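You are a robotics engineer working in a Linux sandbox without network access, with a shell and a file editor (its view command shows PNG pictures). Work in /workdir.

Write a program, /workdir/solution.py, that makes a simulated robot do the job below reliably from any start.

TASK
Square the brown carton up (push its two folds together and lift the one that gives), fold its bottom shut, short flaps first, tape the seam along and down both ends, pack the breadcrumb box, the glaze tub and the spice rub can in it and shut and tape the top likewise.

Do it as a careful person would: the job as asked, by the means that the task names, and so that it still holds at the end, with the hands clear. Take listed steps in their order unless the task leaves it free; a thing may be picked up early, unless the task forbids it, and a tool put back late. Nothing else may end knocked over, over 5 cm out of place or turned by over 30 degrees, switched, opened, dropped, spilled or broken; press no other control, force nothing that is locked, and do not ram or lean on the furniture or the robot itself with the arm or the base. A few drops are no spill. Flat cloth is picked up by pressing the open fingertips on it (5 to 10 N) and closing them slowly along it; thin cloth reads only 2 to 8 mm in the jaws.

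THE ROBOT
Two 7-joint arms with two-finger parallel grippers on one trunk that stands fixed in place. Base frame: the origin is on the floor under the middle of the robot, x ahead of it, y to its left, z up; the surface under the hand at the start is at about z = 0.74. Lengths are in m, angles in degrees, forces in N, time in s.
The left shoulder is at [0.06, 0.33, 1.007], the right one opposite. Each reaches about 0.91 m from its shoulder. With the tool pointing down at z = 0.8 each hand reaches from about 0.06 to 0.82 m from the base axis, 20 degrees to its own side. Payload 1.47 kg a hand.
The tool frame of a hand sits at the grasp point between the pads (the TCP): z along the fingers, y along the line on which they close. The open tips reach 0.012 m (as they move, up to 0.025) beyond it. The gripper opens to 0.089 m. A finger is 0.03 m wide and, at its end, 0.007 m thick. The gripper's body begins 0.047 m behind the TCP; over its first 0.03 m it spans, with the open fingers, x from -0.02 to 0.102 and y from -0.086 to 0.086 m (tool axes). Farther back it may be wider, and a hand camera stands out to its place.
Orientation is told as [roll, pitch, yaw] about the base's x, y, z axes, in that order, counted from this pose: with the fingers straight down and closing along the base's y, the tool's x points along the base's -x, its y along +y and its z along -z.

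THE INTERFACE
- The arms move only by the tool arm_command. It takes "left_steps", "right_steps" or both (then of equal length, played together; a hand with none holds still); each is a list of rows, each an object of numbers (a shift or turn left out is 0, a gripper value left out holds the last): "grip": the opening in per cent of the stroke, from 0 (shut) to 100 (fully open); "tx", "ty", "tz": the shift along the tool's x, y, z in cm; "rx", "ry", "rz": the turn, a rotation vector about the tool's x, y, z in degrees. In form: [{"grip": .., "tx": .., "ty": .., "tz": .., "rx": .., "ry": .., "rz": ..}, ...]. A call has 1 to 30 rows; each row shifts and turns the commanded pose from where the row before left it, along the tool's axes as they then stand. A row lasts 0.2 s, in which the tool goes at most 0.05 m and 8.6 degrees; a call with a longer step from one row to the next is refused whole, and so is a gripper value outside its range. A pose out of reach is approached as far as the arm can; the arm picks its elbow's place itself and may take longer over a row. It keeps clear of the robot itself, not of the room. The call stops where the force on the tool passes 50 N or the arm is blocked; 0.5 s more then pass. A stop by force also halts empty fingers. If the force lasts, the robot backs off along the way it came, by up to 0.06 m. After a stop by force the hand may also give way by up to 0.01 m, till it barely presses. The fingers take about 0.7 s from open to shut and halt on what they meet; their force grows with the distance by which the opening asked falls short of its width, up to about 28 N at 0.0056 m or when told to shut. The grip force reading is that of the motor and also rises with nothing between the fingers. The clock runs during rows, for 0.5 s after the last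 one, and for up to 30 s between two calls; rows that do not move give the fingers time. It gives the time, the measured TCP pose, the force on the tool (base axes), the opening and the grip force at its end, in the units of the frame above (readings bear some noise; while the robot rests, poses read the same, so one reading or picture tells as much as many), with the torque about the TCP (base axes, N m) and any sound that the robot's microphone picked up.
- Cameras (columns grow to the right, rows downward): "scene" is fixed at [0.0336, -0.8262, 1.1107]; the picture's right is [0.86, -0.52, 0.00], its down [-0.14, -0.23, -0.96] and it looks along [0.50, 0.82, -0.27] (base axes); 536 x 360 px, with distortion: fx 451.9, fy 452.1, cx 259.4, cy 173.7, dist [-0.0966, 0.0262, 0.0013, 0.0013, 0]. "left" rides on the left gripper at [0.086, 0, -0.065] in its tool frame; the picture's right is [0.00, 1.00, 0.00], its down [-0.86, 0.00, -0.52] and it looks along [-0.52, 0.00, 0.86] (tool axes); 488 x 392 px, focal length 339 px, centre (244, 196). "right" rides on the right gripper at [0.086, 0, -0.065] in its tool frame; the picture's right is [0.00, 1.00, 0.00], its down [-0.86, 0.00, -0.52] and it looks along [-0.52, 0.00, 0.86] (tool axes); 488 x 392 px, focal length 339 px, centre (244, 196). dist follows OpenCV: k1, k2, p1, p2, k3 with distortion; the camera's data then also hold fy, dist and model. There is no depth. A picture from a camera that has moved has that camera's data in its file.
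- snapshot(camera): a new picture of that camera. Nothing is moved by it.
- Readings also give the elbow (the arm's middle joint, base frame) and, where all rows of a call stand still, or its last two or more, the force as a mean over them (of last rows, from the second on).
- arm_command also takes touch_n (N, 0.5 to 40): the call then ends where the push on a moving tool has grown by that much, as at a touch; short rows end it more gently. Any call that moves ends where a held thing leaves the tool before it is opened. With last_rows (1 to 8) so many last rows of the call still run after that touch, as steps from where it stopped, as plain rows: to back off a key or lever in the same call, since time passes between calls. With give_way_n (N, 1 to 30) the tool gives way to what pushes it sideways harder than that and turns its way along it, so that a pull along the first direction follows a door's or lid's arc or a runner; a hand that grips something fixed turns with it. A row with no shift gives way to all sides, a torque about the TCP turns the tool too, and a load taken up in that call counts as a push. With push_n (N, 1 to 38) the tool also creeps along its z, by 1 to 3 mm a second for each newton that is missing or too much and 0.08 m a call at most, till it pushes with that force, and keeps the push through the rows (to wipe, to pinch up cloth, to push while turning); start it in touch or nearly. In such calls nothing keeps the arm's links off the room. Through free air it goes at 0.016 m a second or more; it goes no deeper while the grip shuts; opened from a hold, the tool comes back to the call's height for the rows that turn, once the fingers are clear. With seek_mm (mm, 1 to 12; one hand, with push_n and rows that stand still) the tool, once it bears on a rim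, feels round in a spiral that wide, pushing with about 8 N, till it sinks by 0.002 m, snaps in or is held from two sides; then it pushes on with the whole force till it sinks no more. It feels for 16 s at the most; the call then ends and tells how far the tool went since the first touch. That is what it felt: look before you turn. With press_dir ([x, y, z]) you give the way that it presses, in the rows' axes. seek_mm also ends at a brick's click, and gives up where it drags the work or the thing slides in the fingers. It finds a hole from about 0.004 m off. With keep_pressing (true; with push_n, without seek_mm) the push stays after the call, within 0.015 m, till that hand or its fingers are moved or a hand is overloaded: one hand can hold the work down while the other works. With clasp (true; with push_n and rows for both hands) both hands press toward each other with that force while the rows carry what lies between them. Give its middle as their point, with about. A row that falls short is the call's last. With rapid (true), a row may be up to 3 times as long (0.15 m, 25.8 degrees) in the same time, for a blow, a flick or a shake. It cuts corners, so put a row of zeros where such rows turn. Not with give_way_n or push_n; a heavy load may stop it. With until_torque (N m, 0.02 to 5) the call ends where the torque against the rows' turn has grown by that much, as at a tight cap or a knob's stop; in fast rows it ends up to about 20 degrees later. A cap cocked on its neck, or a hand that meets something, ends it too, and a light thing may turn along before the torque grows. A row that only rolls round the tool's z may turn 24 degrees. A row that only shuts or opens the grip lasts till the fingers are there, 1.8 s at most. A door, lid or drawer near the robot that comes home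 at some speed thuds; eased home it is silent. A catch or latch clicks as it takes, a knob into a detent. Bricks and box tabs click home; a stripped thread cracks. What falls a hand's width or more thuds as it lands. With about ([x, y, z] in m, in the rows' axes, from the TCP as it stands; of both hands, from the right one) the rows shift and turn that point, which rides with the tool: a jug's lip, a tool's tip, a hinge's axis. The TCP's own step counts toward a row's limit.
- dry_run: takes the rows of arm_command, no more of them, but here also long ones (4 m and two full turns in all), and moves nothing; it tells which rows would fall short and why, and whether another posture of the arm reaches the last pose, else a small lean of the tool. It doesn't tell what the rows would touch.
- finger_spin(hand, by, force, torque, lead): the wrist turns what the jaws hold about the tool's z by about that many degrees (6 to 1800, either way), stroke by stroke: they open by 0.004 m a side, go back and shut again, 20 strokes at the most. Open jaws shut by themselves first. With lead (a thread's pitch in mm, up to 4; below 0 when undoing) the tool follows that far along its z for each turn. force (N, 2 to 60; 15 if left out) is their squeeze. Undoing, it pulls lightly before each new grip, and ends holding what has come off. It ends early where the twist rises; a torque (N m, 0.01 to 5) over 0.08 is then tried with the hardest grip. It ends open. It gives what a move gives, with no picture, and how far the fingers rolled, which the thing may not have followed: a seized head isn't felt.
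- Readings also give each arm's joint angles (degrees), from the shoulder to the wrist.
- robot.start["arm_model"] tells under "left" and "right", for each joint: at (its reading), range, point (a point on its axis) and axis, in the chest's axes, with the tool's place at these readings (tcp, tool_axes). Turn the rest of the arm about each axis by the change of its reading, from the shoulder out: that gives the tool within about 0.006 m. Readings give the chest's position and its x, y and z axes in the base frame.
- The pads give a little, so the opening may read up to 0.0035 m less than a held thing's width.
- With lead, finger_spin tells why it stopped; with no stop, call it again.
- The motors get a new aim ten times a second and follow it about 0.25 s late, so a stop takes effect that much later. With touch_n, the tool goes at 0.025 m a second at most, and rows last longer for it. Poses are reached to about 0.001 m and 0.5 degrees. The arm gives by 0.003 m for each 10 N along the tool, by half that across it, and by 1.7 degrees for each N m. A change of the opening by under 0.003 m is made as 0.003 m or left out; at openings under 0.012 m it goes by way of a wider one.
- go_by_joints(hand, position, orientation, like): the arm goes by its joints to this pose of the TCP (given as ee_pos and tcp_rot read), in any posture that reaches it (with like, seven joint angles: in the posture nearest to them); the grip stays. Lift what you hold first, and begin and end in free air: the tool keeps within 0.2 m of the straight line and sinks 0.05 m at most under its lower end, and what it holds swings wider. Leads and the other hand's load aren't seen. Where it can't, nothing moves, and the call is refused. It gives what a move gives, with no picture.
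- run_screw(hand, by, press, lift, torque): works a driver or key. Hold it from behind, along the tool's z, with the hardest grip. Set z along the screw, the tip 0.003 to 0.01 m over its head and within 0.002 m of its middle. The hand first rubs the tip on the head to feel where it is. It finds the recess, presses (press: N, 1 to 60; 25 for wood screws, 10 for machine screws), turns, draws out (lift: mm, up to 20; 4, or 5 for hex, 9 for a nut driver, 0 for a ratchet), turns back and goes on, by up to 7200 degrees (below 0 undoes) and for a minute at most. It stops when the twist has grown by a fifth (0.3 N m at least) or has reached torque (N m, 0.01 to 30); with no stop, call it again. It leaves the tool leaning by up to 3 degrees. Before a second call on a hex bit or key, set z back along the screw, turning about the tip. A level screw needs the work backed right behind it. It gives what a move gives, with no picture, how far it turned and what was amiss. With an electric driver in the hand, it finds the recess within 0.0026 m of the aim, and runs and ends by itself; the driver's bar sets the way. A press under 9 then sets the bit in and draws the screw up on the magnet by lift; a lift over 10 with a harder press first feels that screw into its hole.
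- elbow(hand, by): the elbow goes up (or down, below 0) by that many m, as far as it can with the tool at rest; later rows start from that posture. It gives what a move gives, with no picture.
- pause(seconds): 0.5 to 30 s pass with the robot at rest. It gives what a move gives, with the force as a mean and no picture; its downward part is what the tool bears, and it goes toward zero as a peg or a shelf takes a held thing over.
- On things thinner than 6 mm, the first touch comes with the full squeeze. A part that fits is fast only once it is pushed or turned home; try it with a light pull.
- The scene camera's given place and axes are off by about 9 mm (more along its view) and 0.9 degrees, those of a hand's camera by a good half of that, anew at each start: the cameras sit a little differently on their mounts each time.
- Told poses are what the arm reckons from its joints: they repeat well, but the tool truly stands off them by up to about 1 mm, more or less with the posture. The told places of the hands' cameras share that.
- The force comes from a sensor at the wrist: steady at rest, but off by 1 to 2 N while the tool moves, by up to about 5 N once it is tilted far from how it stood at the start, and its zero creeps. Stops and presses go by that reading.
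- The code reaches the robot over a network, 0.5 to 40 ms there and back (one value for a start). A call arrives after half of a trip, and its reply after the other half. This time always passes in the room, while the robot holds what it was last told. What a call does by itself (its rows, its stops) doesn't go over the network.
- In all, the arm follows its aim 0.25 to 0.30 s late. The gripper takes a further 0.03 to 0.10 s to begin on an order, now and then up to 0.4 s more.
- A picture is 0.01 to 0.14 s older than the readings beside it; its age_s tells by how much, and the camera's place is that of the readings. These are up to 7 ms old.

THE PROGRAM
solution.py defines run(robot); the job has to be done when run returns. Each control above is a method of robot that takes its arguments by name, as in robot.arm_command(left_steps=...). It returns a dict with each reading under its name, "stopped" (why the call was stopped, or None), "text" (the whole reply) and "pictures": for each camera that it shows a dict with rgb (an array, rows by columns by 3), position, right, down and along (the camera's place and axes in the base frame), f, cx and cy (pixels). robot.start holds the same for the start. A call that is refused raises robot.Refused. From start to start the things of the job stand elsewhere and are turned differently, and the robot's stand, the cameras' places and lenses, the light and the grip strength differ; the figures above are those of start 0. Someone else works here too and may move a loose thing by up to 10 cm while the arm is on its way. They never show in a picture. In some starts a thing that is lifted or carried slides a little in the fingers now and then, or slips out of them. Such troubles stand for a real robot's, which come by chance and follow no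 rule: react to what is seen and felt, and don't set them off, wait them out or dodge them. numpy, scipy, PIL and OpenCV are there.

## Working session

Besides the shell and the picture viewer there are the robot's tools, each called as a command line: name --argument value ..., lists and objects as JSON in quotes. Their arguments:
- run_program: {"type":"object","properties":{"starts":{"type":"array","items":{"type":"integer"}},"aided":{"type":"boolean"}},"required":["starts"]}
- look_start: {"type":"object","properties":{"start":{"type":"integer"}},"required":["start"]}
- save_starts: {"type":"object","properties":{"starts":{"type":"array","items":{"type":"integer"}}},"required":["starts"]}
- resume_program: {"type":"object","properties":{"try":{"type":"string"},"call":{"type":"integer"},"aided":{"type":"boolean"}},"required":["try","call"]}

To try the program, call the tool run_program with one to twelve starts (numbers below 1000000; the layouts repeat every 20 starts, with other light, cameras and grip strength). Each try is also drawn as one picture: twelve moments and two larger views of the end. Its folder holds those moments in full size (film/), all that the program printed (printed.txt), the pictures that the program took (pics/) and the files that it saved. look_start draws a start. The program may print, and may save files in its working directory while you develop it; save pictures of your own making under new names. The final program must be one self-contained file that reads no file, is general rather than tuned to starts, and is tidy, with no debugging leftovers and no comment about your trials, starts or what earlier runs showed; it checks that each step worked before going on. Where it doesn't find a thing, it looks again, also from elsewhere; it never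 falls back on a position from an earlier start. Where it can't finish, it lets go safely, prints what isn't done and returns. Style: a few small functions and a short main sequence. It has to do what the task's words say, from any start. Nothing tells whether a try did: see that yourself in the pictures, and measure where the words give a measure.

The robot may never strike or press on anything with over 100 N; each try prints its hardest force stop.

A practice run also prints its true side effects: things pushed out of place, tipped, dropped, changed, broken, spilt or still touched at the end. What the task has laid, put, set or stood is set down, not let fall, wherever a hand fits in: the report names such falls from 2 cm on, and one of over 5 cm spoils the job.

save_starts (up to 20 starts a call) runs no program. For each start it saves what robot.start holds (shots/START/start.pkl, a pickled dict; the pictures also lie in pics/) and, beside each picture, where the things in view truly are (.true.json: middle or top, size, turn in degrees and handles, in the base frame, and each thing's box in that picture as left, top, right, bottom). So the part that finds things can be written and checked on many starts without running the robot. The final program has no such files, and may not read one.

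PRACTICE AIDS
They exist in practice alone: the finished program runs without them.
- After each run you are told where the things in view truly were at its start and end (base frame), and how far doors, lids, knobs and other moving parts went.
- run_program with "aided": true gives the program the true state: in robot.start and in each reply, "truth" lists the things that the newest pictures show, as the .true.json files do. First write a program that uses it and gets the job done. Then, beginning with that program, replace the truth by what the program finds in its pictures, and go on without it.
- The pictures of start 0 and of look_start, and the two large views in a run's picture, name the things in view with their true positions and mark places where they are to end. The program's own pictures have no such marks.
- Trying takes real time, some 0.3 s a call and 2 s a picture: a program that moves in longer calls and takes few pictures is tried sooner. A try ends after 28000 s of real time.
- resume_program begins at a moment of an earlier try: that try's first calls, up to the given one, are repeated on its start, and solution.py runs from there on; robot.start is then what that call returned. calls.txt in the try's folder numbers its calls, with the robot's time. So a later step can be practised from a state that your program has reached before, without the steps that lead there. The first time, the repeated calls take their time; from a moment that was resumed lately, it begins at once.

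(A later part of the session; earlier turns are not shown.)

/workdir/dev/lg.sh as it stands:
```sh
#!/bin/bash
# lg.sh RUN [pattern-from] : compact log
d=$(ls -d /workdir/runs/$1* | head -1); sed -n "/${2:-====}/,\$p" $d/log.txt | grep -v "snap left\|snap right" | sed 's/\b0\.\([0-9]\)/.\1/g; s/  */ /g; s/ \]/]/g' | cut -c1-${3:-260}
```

```bash
cd /workdir && cat src/7_steps.py
```

```text
# ---------------------------------------------------------------- steps

LYING = carton_shape(OPEN, OPEN, TABLE + HALF_WIDE, turn(X, 90))
ON_END = carton_shape(OPEN, SHUT, TABLE + HALF_LONG, np.column_stack([Z, -X, -Y]))


class End(NamedTuple):
    """One end of the carton while it is uppermost."""
    name: str
    lower: tuple        # the flaps at the other end
    height: float       # of the walls' middle
    peak: float         # how far its short flaps can be bent
    leftmost: float     # y of the place where it is taped, on a narrow table

    def shape(self, short=0, long=0):
        return carton_shape((short, long), self.lower, self.height)

    @property
    def top(self):
        return self.height + LONG_HINGE + CARD / 2

    @property
    def clear(self):
        """A height at which the fingers pass over its upright flaps."""
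        return self.top + 0.125


BOTTOM = End("bottom", OPEN, ON_FLAPS, 137, -0.07)
TOP = End("top", SHUT, ON_BOTTOM, 128, -0.02)
SET, ROOF, SPREAD = 75, 50, -22     # where flaps spring back to: folded short, folded long and spread long ones


def make_room(scene):
    """Slides the flat carton on the table if something stands too near one of its folds."""
    def plan(place):
        moves = sorted(itertools.product(np.arange(-0.08, 0.05, 0.02), (-0.02, 0, 0.02), range(-16, 17, 8)),
                       key=lambda move: np.linalg.norm(np.multiply(move, (1, 1, 0.003))))
        wanted = [(u, v, -0.005) for u in np.linspace(-0.18, 0.18, 7) for v in np.linspace(-0.126, 0.126, 7)]
        goal = scene.roomiest([Place(*np.add(place, move)) for move in moves],
                              wanted + [(u, v, 0.034) for u in (-0.181, 0.181) for v in (-0.015, 0.015)])
        return {hand: [Pose(spot.point(-0.1 * SIDE[hand], z=TABLE + TIP + 0.02), frame(-Z, spot.across))
                       for spot in (place, goal)] for hand in HANDS}

    hands, (start, goal) = scene.hands, plan(scene.places[FLAT.name])["left"]
    if np.linalg.norm(goal.p - start.p) < 0.001:
        return
    paths = plan(scene.approach(FLAT, plan, TABLE + 0.12, grip=0))
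    hands.move({hand: path[:1] for hand, path in paths.items()})
    for hand in HANDS:
        hands.press(hand, -Z, 5, 0.022)
    hands.move({hand: [path[1].at_height(hands.aim[hand].p[2])] for hand, path in paths.items()}, step=0.008)
    scene.find(FLAT)


def square(scene):
    """Pinches the flat carton between its folds, opens it and bends it till it stays square."""
    hands = scene.hands
    make_room(scene)
    end = scene.squaring_spot()
    start = scene.approach(FLAT, lambda place: squaring_paths(place, end, 0.007), TABLE + 0.12, grip=0)
    hands.move(by_hand([pinch_poses(start, 0, 0, 0.007)]), step=0.015)
    free = hands.force("right") - hands.force("left")
    for gap in np.arange(0.002, -0.0045, -0.001):
        hands.move(by_hand([pinch_poses(start, 0, 0, gap)]), step=0.004)
        pinch = (hands.force("right") - hands.force("left") - free) @ start.along / 2
        if pinch > 6:
            break
    if pinch < 2:
        raise Missed("the carton's folds were not felt")
    paths = squaring_paths(start, end, 0)
    hands.move(part(paths, 0, -20), step=0.02)
    hands.wait(5)
    hands.move(part(paths, -20), step=0.02)
    hands.move({"left": [hands.aim["left"].moved(-end.along * 0.02)],
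                "right": [hands.aim["right"].moved(end.along * 0.03 + Z * 0.015)]}, step=0.006)
    hands.clear = TABLE + 0.21
    scene.places[FLAT.name] = end
    if scene.find(LYING, FLAT) is not LYING:
        raise Missed("the carton did not open")


def tumble(scene, before, start, goal, half_width, heights, pitches):
    """Clasps the carton between both hands and tips its near end up; start tells its place as they face it."""
    hands = scene.hands

    def paths(place, gap):
        motions = tipping(start(place), goal, heights, 0.02)
        z = max(heights[0], TABLE + 0.1)
        return {hand: carried(motions, clasp_grasp(start(place), hand, half_width + gap, z, pitch))
                for hand, pitch in zip(HANDS, pitches)}

    place = scene.approach(before, lambda place: paths(place, 0.025), heights[0] + 0.13, grip=55)
    hands.move(part(paths(place, 0.025), 0, 1))
    free = hands.force("right") - hands.force("left")
    for gap in (0.006, *np.arange(0.003, -0.007, -0.0015)):
        hands.move(part(paths(place, gap), 0, 1), step=0.006)
        if (hands.force("right") - hands.force("left") - free) @ start(place).along > 4:
            break
    else:
        raise Missed("the carton's walls were not felt")
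    hands.move(part(paths(place, gap), 1), step=0.03, clasp=True, push_n=5)
    hands.move(part(paths(place, 0.03), -1), step=0.008)
    hands.clear = heights[1] + 0.13
    scene.places[before.name] = goal


def stand_up(scene):
    tumble(scene, LYING, lambda place: place, scene.folding_spot(), HALF_LONG, (TABLE + HALF_WIDE, ON_FLAPS), (40, 40))
    if scene.find(BOTTOM.shape(), LYING) is LYING:
        raise Missed("the carton did not stand up")


def lay_over(scene):
    spot = scene.taping_spot(BOTTOM.leftmost)
    goal = Place(spot.x + 0.04, np.clip(spot.y - 0.025, -0.15, -0.11), -90)
    tumble(scene, BOTTOM.shape(*SHUT), lambda place: place._replace(heading=place.heading + 90), goal,
           HALF_WIDE, (ON_FLAPS, TABLE + HALF_LONG), (24, 42))
    scene.find(ON_END)


def carry(hands, path):
    """Takes the carton by a flap at the first pose of a path and sets it down at the last."""
    hands.move({"right": [backed(path[0], 0.04)]})
    hands.move({"right": path[:1]}, step=0.015)
    hands.take("right", 0.0005, 0.008)
    hands.move({"right": path[:-1]}, step=0.025)
    hands.move({"right": path[-1:]}, step=0.006)


def let_flap_go(hands):
    hands.release("right", 40)
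    hands.move({"right": [backed(hands.aim["right"], 0.05)]}, step=0.025)


def open_upward(scene):
    """Stands the carton on its bottom by one long flap."""
    hands, goal = scene.hands, scene.folding_spot()

    def path(place):
        motions = tipping(place, goal._replace(heading=goal.heading - 90), (TABLE + HALF_LONG, ON_BOTTOM), 0.02)
        spot = place.point(CARD / 2 - HALF_WIDE, -0.112, TABLE + HALF_LONG + 0.025)
        return carried(motions, Pose(spot, frame(toward(-Z, place.across, 43), Z)))

    place = scene.approach(ON_END, lambda place: {"right": [backed(path(place)[0], 0.08)] + path(place)},
                           TABLE + 0.26, grip=40)
    carry(hands, path(place))
    let_flap_go(hands)
    scene.places[ON_END.name] = goal
    if scene.find(TOP.shape(), ON_END) is ON_END:
        raise Missed("the carton did not stand up")


def bend(hands, paths, seconds):
    """Bends flaps along paths, holds them while their creases set and lets them spring back."""
    hands.move(part(paths, 0, 1))
    free = {hand: hands.force(hand) for hand in HANDS}
    hands.move(paths, step=0.02)
    felt = min(np.linalg.norm(hands.force(hand) - free[hand]) for hand in HANDS)
    hands.wait(seconds)
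    hands.move({hand: path[::-1][:len(path) * 2 // 3 + 1] for hand, path in paths.items()}, step=0.02)
    if felt < 1.5:
        raise Missed("a flap was not felt")


def spread_long_flaps(scene):
    """Bends the top's long flaps outward to let a hand in, while a finger backs the opposite wall."""
    def paths(place, hand):
        return {**backing_paths(place, TOP.height), hand: long_flap_paths(place, TOP.height, 20, -50, 25, -1)[hand]}

    def plan(place):
        return {hand: paths(place, "left")[hand] + paths(place, "right")[hand] for hand in HANDS}

    place = scene.approach(TOP.shape(), plan, TOP.clear, grip=0)
    for hand in HANDS:
        bend(scene.hands, paths(place, hand), 2)
    scene.find(TOP.shape(0, SPREAD))


def raise_long_flaps(scene):
    def plan(place):
        return long_flap_paths(place, TOP.height, SPREAD - 20, 7, 20)

    bend(scene.hands, plan(scene.approach(TOP.shape(0, SPREAD), plan, TOP.clear, grip=0)), 2)


def fold_short_flaps(scene, end):
    """Folds both at once, so that the carton stays put."""
    def plan(place):
        return flap_paths(place.along, place.point(z=end.height + SHORT_HINGE), HALF_LONG, -20, end.peak, 22)

    bend(scene.hands, plan(scene.approach(end.shape(), plan, end.clear, grip=0)), 3)


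def swivel(scene, end):
    """Turns the standing carton by its far long flap so that its seam runs toward the robot."""
    goal, shape = scene.taping_spot(end.leftmost), end.shape(SET)

    def path(place):
        spots = [Place(*(place + np.subtract(goal, place) * k)) for k in np.linspace(0, 1, 12)]
        poses = [Pose(spot.point(0, HALF_WIDE - CARD / 2, end.top + 0.06), frame(-Z, -spot.along)) for spot in spots]
        return poses[:1] + [pose.moved(Z * 0.008) for pose in poses] + poses[-1:]

    scene.find(shape)
    carry(scene.hands, path(scene.approach(shape, lambda place: {"right": path(place)}, end.clear, grip=40)))
    let_flap_go(scene.hands)
    scene.places[shape.name] = goal
    scene.find(shape)


def fold_long_flaps(scene, end):
    """Folds the left long flap while the right hand keeps the short ones down, then the right one."""
    hands, shape = scene.hands, end.shape(SET)

    def plan(place):
        hold = Pose(place.point(0, 0.03, end.height + SHORT_HINGE), frame(-Z, place.across))
        paths = {hand: edge_flap_path(place, end.height, hand, range(0, 89, 4)) for hand in HANDS}
        paths["right"][:0] = [hold, hold.at_height(end.clear), paths["right"][0].at_height(end.clear)]
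        return paths

    paths = plan(scene.approach(shape, plan, end.clear, grip={"left": 0, "right": 100}))
    left, right = paths["left"], paths["right"]
    hands.move({"left": [left[0].moved(Z * 0.02)], "right": [right[0].moved(Z * 0.04)]})
    free = hands.force("left")
    hands.move(part(paths, 0, 1), step=0.008)
    hands.move({"left": left[:17]}, step=0.015)
    hands.move({"right": right[1:2]})
    hands.move({"right": [right[2], right[3].moved(Z * 0.01)]}, grip=0)
    hands.move({"left": left[17:]}, step=0.015)
    hands.press("left", -Z, 10, 0.02, free)
    hands.move({"right": right[3:]}, step=0.015)
    hands.wait(3)
    folded = end.shape(SET, ROOF)
    if scene.find(folded, shape) is not folded:
        raise Missed(f"the long flaps of the {end.name} did not fold")


def packing_choice(scene, good, along, cameras):
    """The hand and the headings of its camera, at the good and in the carton, that strain the arm least."""
    carton, seen = scene.places[FLAT.name], scene.places[good.name]
    choices = []
    for hand, ahead in (("left", -45), ("right", 45)):
        headings = ahead + np.array([0, -60, 60, -120, 120])
        if good is BOX:
            headings = {round(seen.facing(heading).heading) for heading in headings}
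        for heading, camera in itertools.product(headings, cameras):
            goal = Place(*carton.point(along)[:2], ahead + (carton.heading + camera - ahead + 180) % 360 - 180)
            path = packing_path(good, seen, heading, goal)
            lens = path[0].p + path[0].R @ CAMERA_PLACE - carton.point()
            if abs(lens @ carton.along) > HALF_LONG + 0.035 or abs(lens @ carton.across) > HALF_WIDE + 0.07:
                effort = scene.hands.effort(hand, [path[1]] + path) + 3 * (hand == "right")
                choices.append((effort, hand, heading, goal))
                if effort < 1.5:
                    return choices[-1][1:]
    return min(choices)[1:]


def pack(scene, good, along, cameras):
    """Sets a good into the carton at a spot along it, with the hand's camera at one of some angles to that way."""
    hands = scene.hands
    hand, heading, goal = packing_choice(scene, good, along, cameras)

    def path(place):
        return packing_path(good, place, place.facing(heading).heading if good is BOX else heading, goal)

    poses = path(scene.approach(good, lambda place: {hand: path(place)}, TABLE + 0.13, grip=85))
    hands.move({hand: poses[:1]}, step=0.02)
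    hands.take(hand, 0.044, 0.058)
    hands.move({hand: poses[1:-1]}, step=0.035)
    hands.move({hand: poses[-1:]}, step=0.02)
    hands.shift(hand, -Z * 0.018, step=0.003, touch_n=2.5)
    hands.release(hand, 100 * (hands.width(hand) + 0.005) / 0.089)
    hands.shift(hand, Z * 0.02, step=0.007)
    hands.move({hand: poses[-2:-1]}, step=0.03, grip=45)
    del scene.places[good.name]


def tape_shows(scene, end, side):
    """Tells whether tape, which is yellower than card or gleams, covers one half of the seam and runs down that end."""
    place = scene.places[FLAT.name]
    pose = eye_pose(place.point(side * 0.235, z=1.13), place.point(side * 0.09, z=0.86), 90 + side * 65)
    scene.hands.ready({"right": [pose]}, grip=100)
    view = scene.view("right")
    place = refine([view], end.shape(*SHUT), place)
    spots = [(along, end.top) for along in (0.01, 0.035, 0.06, 0.085)] + [(HALF_LONG, end.top - z) for z in (0.018, 0.032)]
    grid = [[place.point(side * along, across, z) for across in (-0.008, 0, 0.008, -0.055, -0.045, 0.045, 0.055)]
            for along, z in spots]
    _, yellow, light = tints(view)
    looks = view.sample(np.dstack([yellow, np.log(light) / 2]), grid)
    return np.all(np.linalg.norm(np.median(looks[:, :3], axis=1) - np.median(looks[:, 3:], axis=1), axis=1) > 0.1)


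def tape(scene, end):
    """Holds the long flaps shut with the left hand and runs the tape gun up, along and down."""
    hands, roof = scene.hands, end.shape(SET, ROOF)
    place = scene.approach(roof, lambda place: {"left": seam_path(place, end.top)}, end.top + 0.1, grip=50)
    stepping_off = seam_path(place, end.top)
    hands.move({"left": [seam_pose(place, end.top + 0.07)]})
    free = hands.force("left")
    hands.move({"left": [seam_pose(place, end.top + 0.008)]}, step=0.01)
    hands.press("left", -Z, 15, 0.02, free)
    hands.holding_down.add("left")

    legs = taping_legs(place, end.top)

    def plan(gun):
        lift = [gun_grasp(gun), gun_grasp(gun).at_height(1)]
        return {"right": sum(legs.values(), lift) + lift[::-1]}

    grasp = gun_grasp(scene.approach(GUN, plan, TABLE + 0.15, grip=50))
    hands.move({"right": [grasp]}, step=0.015)
    hands.take("right", 0.017, 0.027)
    hands.move({"right": [grasp.at_height(1)] + legs["come"][:-1]}, step=0.035)
    hands.move({"right": legs["come"][-1:]}, step=0.02)

    def roll(name, push, newtons, reach):
        hands.press("right", push, newtons, reach, free)
        depth = (hands.aim["right"].p - legs[name][0].p) @ push
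        hands.move({"right": [pose.moved(push * depth) for pose in legs[name][1:]]}, step=0.005)

    free = hands.force("right")
    roll("up", place.along, 6.5, 0.04)
    roll("half", -Z, 6, 0.025)
    steady = steadying_pose(place, end.top)
    hands.move({"left": stepping_off[1:]}, step=0.03)
    hands.swing("left", [steady.moved(Z * 0.08 - place.across * 0.16), steady])
    hands.move({"left": [steady.moved(Z * 0.04), steady.moved(Z * 0.008)]}, step=0.025, grip=60)
    hands.press("left", -Z, 14, 0.025)
    roll("on", -Z, 6, 0.012)
    roll("down", -place.along, 6.5, 0.035)
    hands.move({"right": legs["leave"][:1]}, step=0.01)
    hands.move({"right": legs["leave"][1:] + [grasp.at_height(1), grasp.moved(Z * 0.02)]}, step=0.035)
    hands.move({"right": [grasp.moved(-Z * 0.01)]}, step=0.004, touch_n=4)
    hands.release("right", 50)
    hands.shift("left", Z * 0.05 - place.across * 0.03)
    hands.holding_down.clear()
    taped = end.shape(*SHUT)
    if scene.find(taped, roof) is not taped or not all([tape_shows(scene, end, side) for side in (1, -1)]):
        raise Missed(f"the tape on the {end.name} is not whole")


# ---------------------------------------------------------------- the job

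JOB = [("look over the table", Scene.survey),
       ("square the carton", square),
       ("stand it bottom up", stand_up),
       ("fold the bottom's short flaps", fold_short_flaps, BOTTOM),
       ("turn the bottom's seam to the tape gun", swivel, BOTTOM),
       ("fold the bottom's long flaps", fold_long_flaps, BOTTOM),
       ("tape the bottom", tape, BOTTOM),
       ("lay the carton over", lay_over),
       ("stand it top up", open_upward),
       ("spread the top's long flaps", spread_long_flaps),
       ("pack the breadcrumb box", pack, BOX, 0, (90, -90)),
       ("pack the glaze tub", pack, TUB, 0.066, (180,)),
       ("pack the spice rub can", pack, CAN, -0.066, (0,)),
       ("raise the top's long flaps", raise_long_flaps),
       ("fold the top's short flaps", fold_short_flaps, TOP),
       ("turn the top's seam to the tape gun", swivel, TOP),
       ("fold the top's long flaps", fold_long_flaps, TOP),
       ("tape the top", tape, TOP)]
```

```bash
cd /workdir && ls runs/049_start13 | head -30; cat dev/s.sh; cat dev/go.py; ls dev; wc runs/049_start13/log.txt
```

```text
calls.txt
film
film.png
fit01.jpg
fit01.pkl
fit02.jpg
fit02.pkl
fit03.jpg
fit03.pkl
fit04.jpg
fit04.pkl
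fit05.jpg
fit05.pkl
log.txt
pics
printed.txt
solution.py
state06.pkl
tape06.png
#!/bin/bash
/workdir/dev/lg.sh "$1" "${2:-====}" 400 | grep -v "${3:-withdraw\|swing\|ready}" | sed 's/ [bflr][bt]=-\?[01]\b//g; s/ w0.0//g; s/snap scene//; s/ [lr]W=[0-9]*//g; s/ from \[[^]]*\]//; s/ ([0-9]* views [0-9.]*s)//; s/F\[-\?\.\?[0-9]\? \?-\?0\?\.[0-9]\? -\?0\?\.[0-9]\? -\?0\?\.[0-9]\?\]//g; s/F\[-\?0\?\.[0-9]\? -\?0\?\.[0-9]\? -\?0\?\.[0-9]\?\]//g; s/left=/l/; s/right=/r/; s/  */ /g' | cut -c1-${4:-200}
"""go.py [last=N] [snap=1,2] [rows=N] [halt=0] [from=RUN:STEP] -> solution.py with the dev tail"""
import sys,glob,pickle,base64,ast
a=dict(x.split('=') for x in sys.argv[1:]); first,state,n0=0,'',0
if 'from' in a:
    run,first=a['from'].split(':'); first=int(first); d=glob.glob(f'/workdir/runs/{run}*')[0]
    raw=open(f'{d}/state{first:02d}.pkl','rb').read(); n0=pickle.loads(raw)['n']; state=base64.b64encode(raw).decode(); print('resume',d.split('/')[-1],'call',n0)
s=''.join(open(f).read() for f in sorted(glob.glob('/workdir/src/*.py')))
if 'exp' in a: s+=open('/workdir/dev/'+a['exp']+'.py').read()+f"\nJOB[{first}]=('experiment',experiment)\n"; a['last']=first
s+=f"\nN0={n0}; FIRST={first}; LAST={a.get('last',99)}; SNAP=[{a.get('snap','')}]; SNAP_ROWS={a.get('rows',1)}; CHUNK={a.get('chunk',99)}; HALT={a.get('halt',1)}; END_SNAP={a.get('end',1)}; REFUSED_COUNTS=0; STATE='{state}'\n"+open('/workdir/dev/tail.py').read()
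ast.parse(s); open('/workdir/solution.py','w').write(s)
cal_test.py
cam.py
col_test.py
crop.py
e1.py
e10.py
e11.py
e12.py
e13.py
e14.py
e15.py
e16.py
e17.py
e18.py
e2.py
e3.py
e4.py
e5.py
e6.py
e7.py
e8.py
e9.py
ed.py
fake.py
fit_test.py
fold.py
go.py
gun.py
insp.py
kin.py
last.sh
layouts.py
lg.sh
lib0.py
mk.sh
plan0.py
s.sh
scan1.py
scan2.py
scan3.py
scan4.py
scan5.py
scan6.py
scan7.py
scan8.py
scanlib.py
sheet.py
src.py
t_survey.py
tail.py
x1.py
  309  6960 40704 runs/049_start13/log.txt
```

```bash
cd /workdir && cat dev/tail.py 2>/dev/null | head -220
```

```text
# ================================================================ dev tail
import base64, pickle, traceback, time
from PIL import Image
np.set_printoptions(precision=3, suppress=True, linewidth=250)
LOG = open('log.txt', 'w'); TRUTH = {}; ARMS = {}; LASTQ = {}; DEV = dict(n=N0, step=-1, fit=0)
def log(*a): print(*a, file=LOG, flush=True)
def where():
    fs = [f for f in traceback.extract_stack() if f.name not in ('where', 'call', 'run', '<lambda>', 'move', 'wrapped', 'best_fit') and f.filename == __file__]
    return '>'.join(f.name for f in fs[:4])
def carton_truth(T):
    o = ''
    walls = [T.get(n) for n in ('brown carton', 'brown carton back wall', 'brown carton left wall', 'brown carton right wall')]
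    c = [None if w is None else np.array(w['centre']) for w in walls]
    mid = (c[0] + c[1]) / 2 if c[0] is not None and c[1] is not None else (c[2] + c[3]) / 2 if c[2] is not None and c[3] is not None else None
    if mid is not None: o += f' mid={mid}'
    if walls[0]: o += f" yaw={walls[0].get('yaw')} tilt={walls[0].get('tilt')}"
    o += ' ' + ' '.join(''.join(w[0] for w in n.split()[2:-1]) + ('W' if 'wall' in n else '') + '=%.0f' % t['now'] for n, t in sorted(T.items()) if 'now' in t and n.startswith('brown'))
    return o
def truth_of(name, T):
    if name == 'carton': return carton_truth(T)
    return ' '.join(f"{t['centre']} yaw={t.get('yaw')} tilt={t.get('tilt')}" for n, t in T.items() if name in n and 'centre' in t)
class Proxy:
    def __init__(s, robot): s.r = robot; s.Refused = robot.Refused; s.start = dict(robot.start)
    def __getattr__(s, name):
        def call(**k):
            rows = max(len(k.get(h + '_steps', [])) for h in HANDS)
            if DEV['step'] in SNAP and rows > CHUNK and not any(w in where() for w in ('withdraw', 'ready', 'find')):
                for i in range(0, rows, CHUNK):
                    r = call(**{a: b[i:i + CHUNK] if a.endswith('_steps') else b for a, b in k.items()})
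                    if r['stopped']: break
                return r
            try: r = getattr(s.r, name)(**k)
            except s.r.Refused as e:
                DEV['n'] += REFUSED_COUNTS; log('   REFUSED', name, where(), str(e)[:300]); raise
            DEV['n'] += 1
            if name == 'snapshot':
                TRUTH.clear(); TRUTH.update({t['name']: t for t in r.get('truth') or []})
                log(DEV['n'], 'snap', k['camera'], *([carton_truth(TRUTH)] if k['camera'] == 'scene' else [])); return r
            opts = {a: (len(b) if a.endswith('steps') else b) for a, b in k.items() if a not in ('position', 'orientation', 'like')}
            o = f"{DEV['n']} {r['t']:.1f} {where()} " + ' '.join(f"{a.replace('_steps', '')}={b}" for a, b in opts.items())
            for h in HANDS:
                o += f" |{h[0].upper()} {np.array(r[h + '_ee_pos'])} F{np.round(r[h + '_wrist_force'], 1)} w{r[h + '_grip_width'] * 1000:.1f}"
                q = np.array(r[h + '_joint angles']); st = ARMS[h].strain(q)
                if len(k.get(h + '_steps', [])) > 1 and h in LASTQ and not r['stopped']:
                    e = LASTQ[h]; W = ARMS[h].forward(e)[0]
                    for row in k[h + '_steps']:
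                        W = Pose(W.p + W.R @ vec(row['tx'], row['ty'], row['tz']) / 100, W.R @ Rotation.from_rotvec([row['rx'], row['ry'], row['rz']], degrees=True).as_matrix())
                        e = None if e is None else ARMS[h].solve(W, e, 10)
                    if e is None or np.abs(e - q).max() > 7: o += f" DEVIATES from{LASTQ[h].round().astype(int)} emu{None if e is None else e.round().astype(int)} real{q.round().astype(int)}"
                LASTQ[h] = q
                if st > 6 and DEV['step']: o += f' STRAIN{st:.0f}'
                if name == 'go_by_joints' and k['hand'] == h or st > 6 and DEV['step'] or r['stopped'] and 'block' in r['stopped']: o += f" q{np.round(r[h + '_joint angles']).astype(int)}"
            if 'roll' in where() or '>tape>' in where():
                Pr = Pose(np.array(r['right_ee_pos']), Rotation.from_euler('xyz', r['right_tcp_rot'], degrees=True).as_matrix() @ TOOL_DOWN); pl = DEV['scene'].places['carton']; d = Pr.p + Pr.R @ ROLLER - pl.point()
                o += f" ROLLER {d @ pl.along * 1000:.0f} {(d[2] - (BOTTOM if DEV['step'] < 9 else TOP).top) * 1000:.0f} e{np.degrees(np.arctan2(-Pr.R[2, 0], -Pr.R[:, 0] @ pl.along)):.0f}"
            notes = [l for l in r['text'].split('\n') if not l.startswith(('t:', 'left_', 'right_', 'chest', 'stops so', 'left joints allow', 'right joints allow', 'stopped'))]
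            log(o.replace('  ', ' ').replace('[ ', '['), *([f"STOP {r['stopped']}"] if r['stopped'] else []), *[n[:200] for n in notes])
            if name == 'arm_command' and DEV['step'] in SNAP and rows >= SNAP_ROWS and not any(w in where() for w in ('withdraw', 'ready', 'find')): s.snapshot(camera='scene')
            return r
        return call
real_fit = best_fit
def best_fit(views, shapes, starts):
    t0 = time.process_time(); fit, shape, place = real_fit(views, shapes, starts)
    if shape is None: log('   FIT none', shapes[0].name); return fit, shape, place
    DEV['fit'] += 1
    log(f"   FIT#{DEV['fit']} {where()} {shape.name}[{[s is shape for s in shapes].index(True)}/{len(shapes)}] {fit:.2f} {np.array(place)} from {np.array(starts[0])} ({len(views)} views {time.process_time() - t0:.1f}s) TRUE {truth_of(shape.name, TRUTH)}")
    if len(views) < 7 or fit < .9:
        ims = []
        for v in views[-4:]:
            im = v.rgb.copy(); cv2.drawContours(im, cv2.findContours((silhouette(v, shape, place) == 2).astype(np.uint8), cv2.RETR_LIST, cv2.CHAIN_APPROX_NONE)[0], -1, (0, 255, 255), 1); ims.append(im)
        Image.fromarray(np.hstack(ims)).save(f"fit{DEV['fit']:02d}.jpg", quality=88)
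        pickle.dump([(v.hand, {k: x for k, x in v.picture.items()}) for v in views] + [dict(TRUTH), tuple(starts[0])], open(f"fit{DEV['fit']:02d}.pkl", 'wb'))
    return fit, shape, place
real_sample = View.sample
def sample(view, layer, grid):
    r = real_sample(view, layer, grid)
    if len(grid) < 10:
        DEV['fit'] += 1; log(f"   TAPE#{DEV['fit']}", np.round(np.linalg.norm(np.median(r[:, :3], axis=1) - np.median(r[:, 3:], axis=1), axis=1), 2)); im = view.rgb.copy()
        for u, v in view.project(np.array(grid)).reshape(-1, 2): cv2.circle(im, (int(u + .5), int(v + .5)), 1, (0, 0, 255), -1)
        Image.fromarray(im).save(f"tape{DEV['fit']:02d}.png")
    return r
View.sample = sample
def freeze(v):
    return ('Place', tuple(v)) if isinstance(v, Place) else {k: freeze(x) for k, x in v.items()} if isinstance(v, dict) else v
def thaw(v):
    return Place(*v[1]) if isinstance(v, tuple) and v and isinstance(v[0], str) and v[0] == 'Place' else {k: thaw(x) for k, x in v.items()} if isinstance(v, dict) else v
class Until(BaseException): pass
def dev_step(n, step):
    def wrapped(scene, *args):
        if n < FIRST: return
        if n == FIRST and STATE and DEV['step'] < 0:
            st = pickle.loads(base64.b64decode(STATE)); vars(scene).update(thaw(st['scene'])); scene.hands.clear = st['clear']; scene.hands.arms['left'].wall = st.get('wall', .5)
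        DEV['scene'] = scene; DEV['step'] = n; ARMS['left'].wall = scene.hands.arms['left'].wall
        if n == 1: log('WALL', ARMS['left'].wall, 'LEAFLET', scene.leaflet)
        pickle.dump(dict(n=DEV['n'], scene=freeze({k: v for k, v in vars(scene).items() if k != 'hands'}), clear=scene.hands.clear, wall=scene.hands.arms['left'].wall,
                         model={k: scene.hands.robot.start[k] for k in ('arm_model', 'chest position')}), open(f'state{n:02d}.pkl', 'wb'))
        if n > LAST: raise Until
        log(f'==== {n} {JOB[n][0]} (after call {DEV["n"]})')
        try: return step(scene, *args)
        except Exception as e:
            log('!!!!', repr(e), '' if isinstance(e, Trouble) else traceback.format_exc()); print('!!', n, repr(e)[:150])
            if HALT: scene.hands.robot.snapshot(camera='scene'); raise Until
            raise
        finally:
            if n and END_SNAP: scene.hands.robot.snapshot(camera='scene')
    return wrapped
for n, job in enumerate(JOB): JOB[n] = (job[0], dev_step(n, job[1]), *job[2:])
real_run = run
def run(robot):
    robot = Proxy(robot)
    if STATE: robot.start.update(pickle.loads(base64.b64decode(STATE))['model'])
    ARMS.update({h: Arm(robot.start, h) for h in HANDS})
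    try: real_run(robot)
    except Until: pass
```

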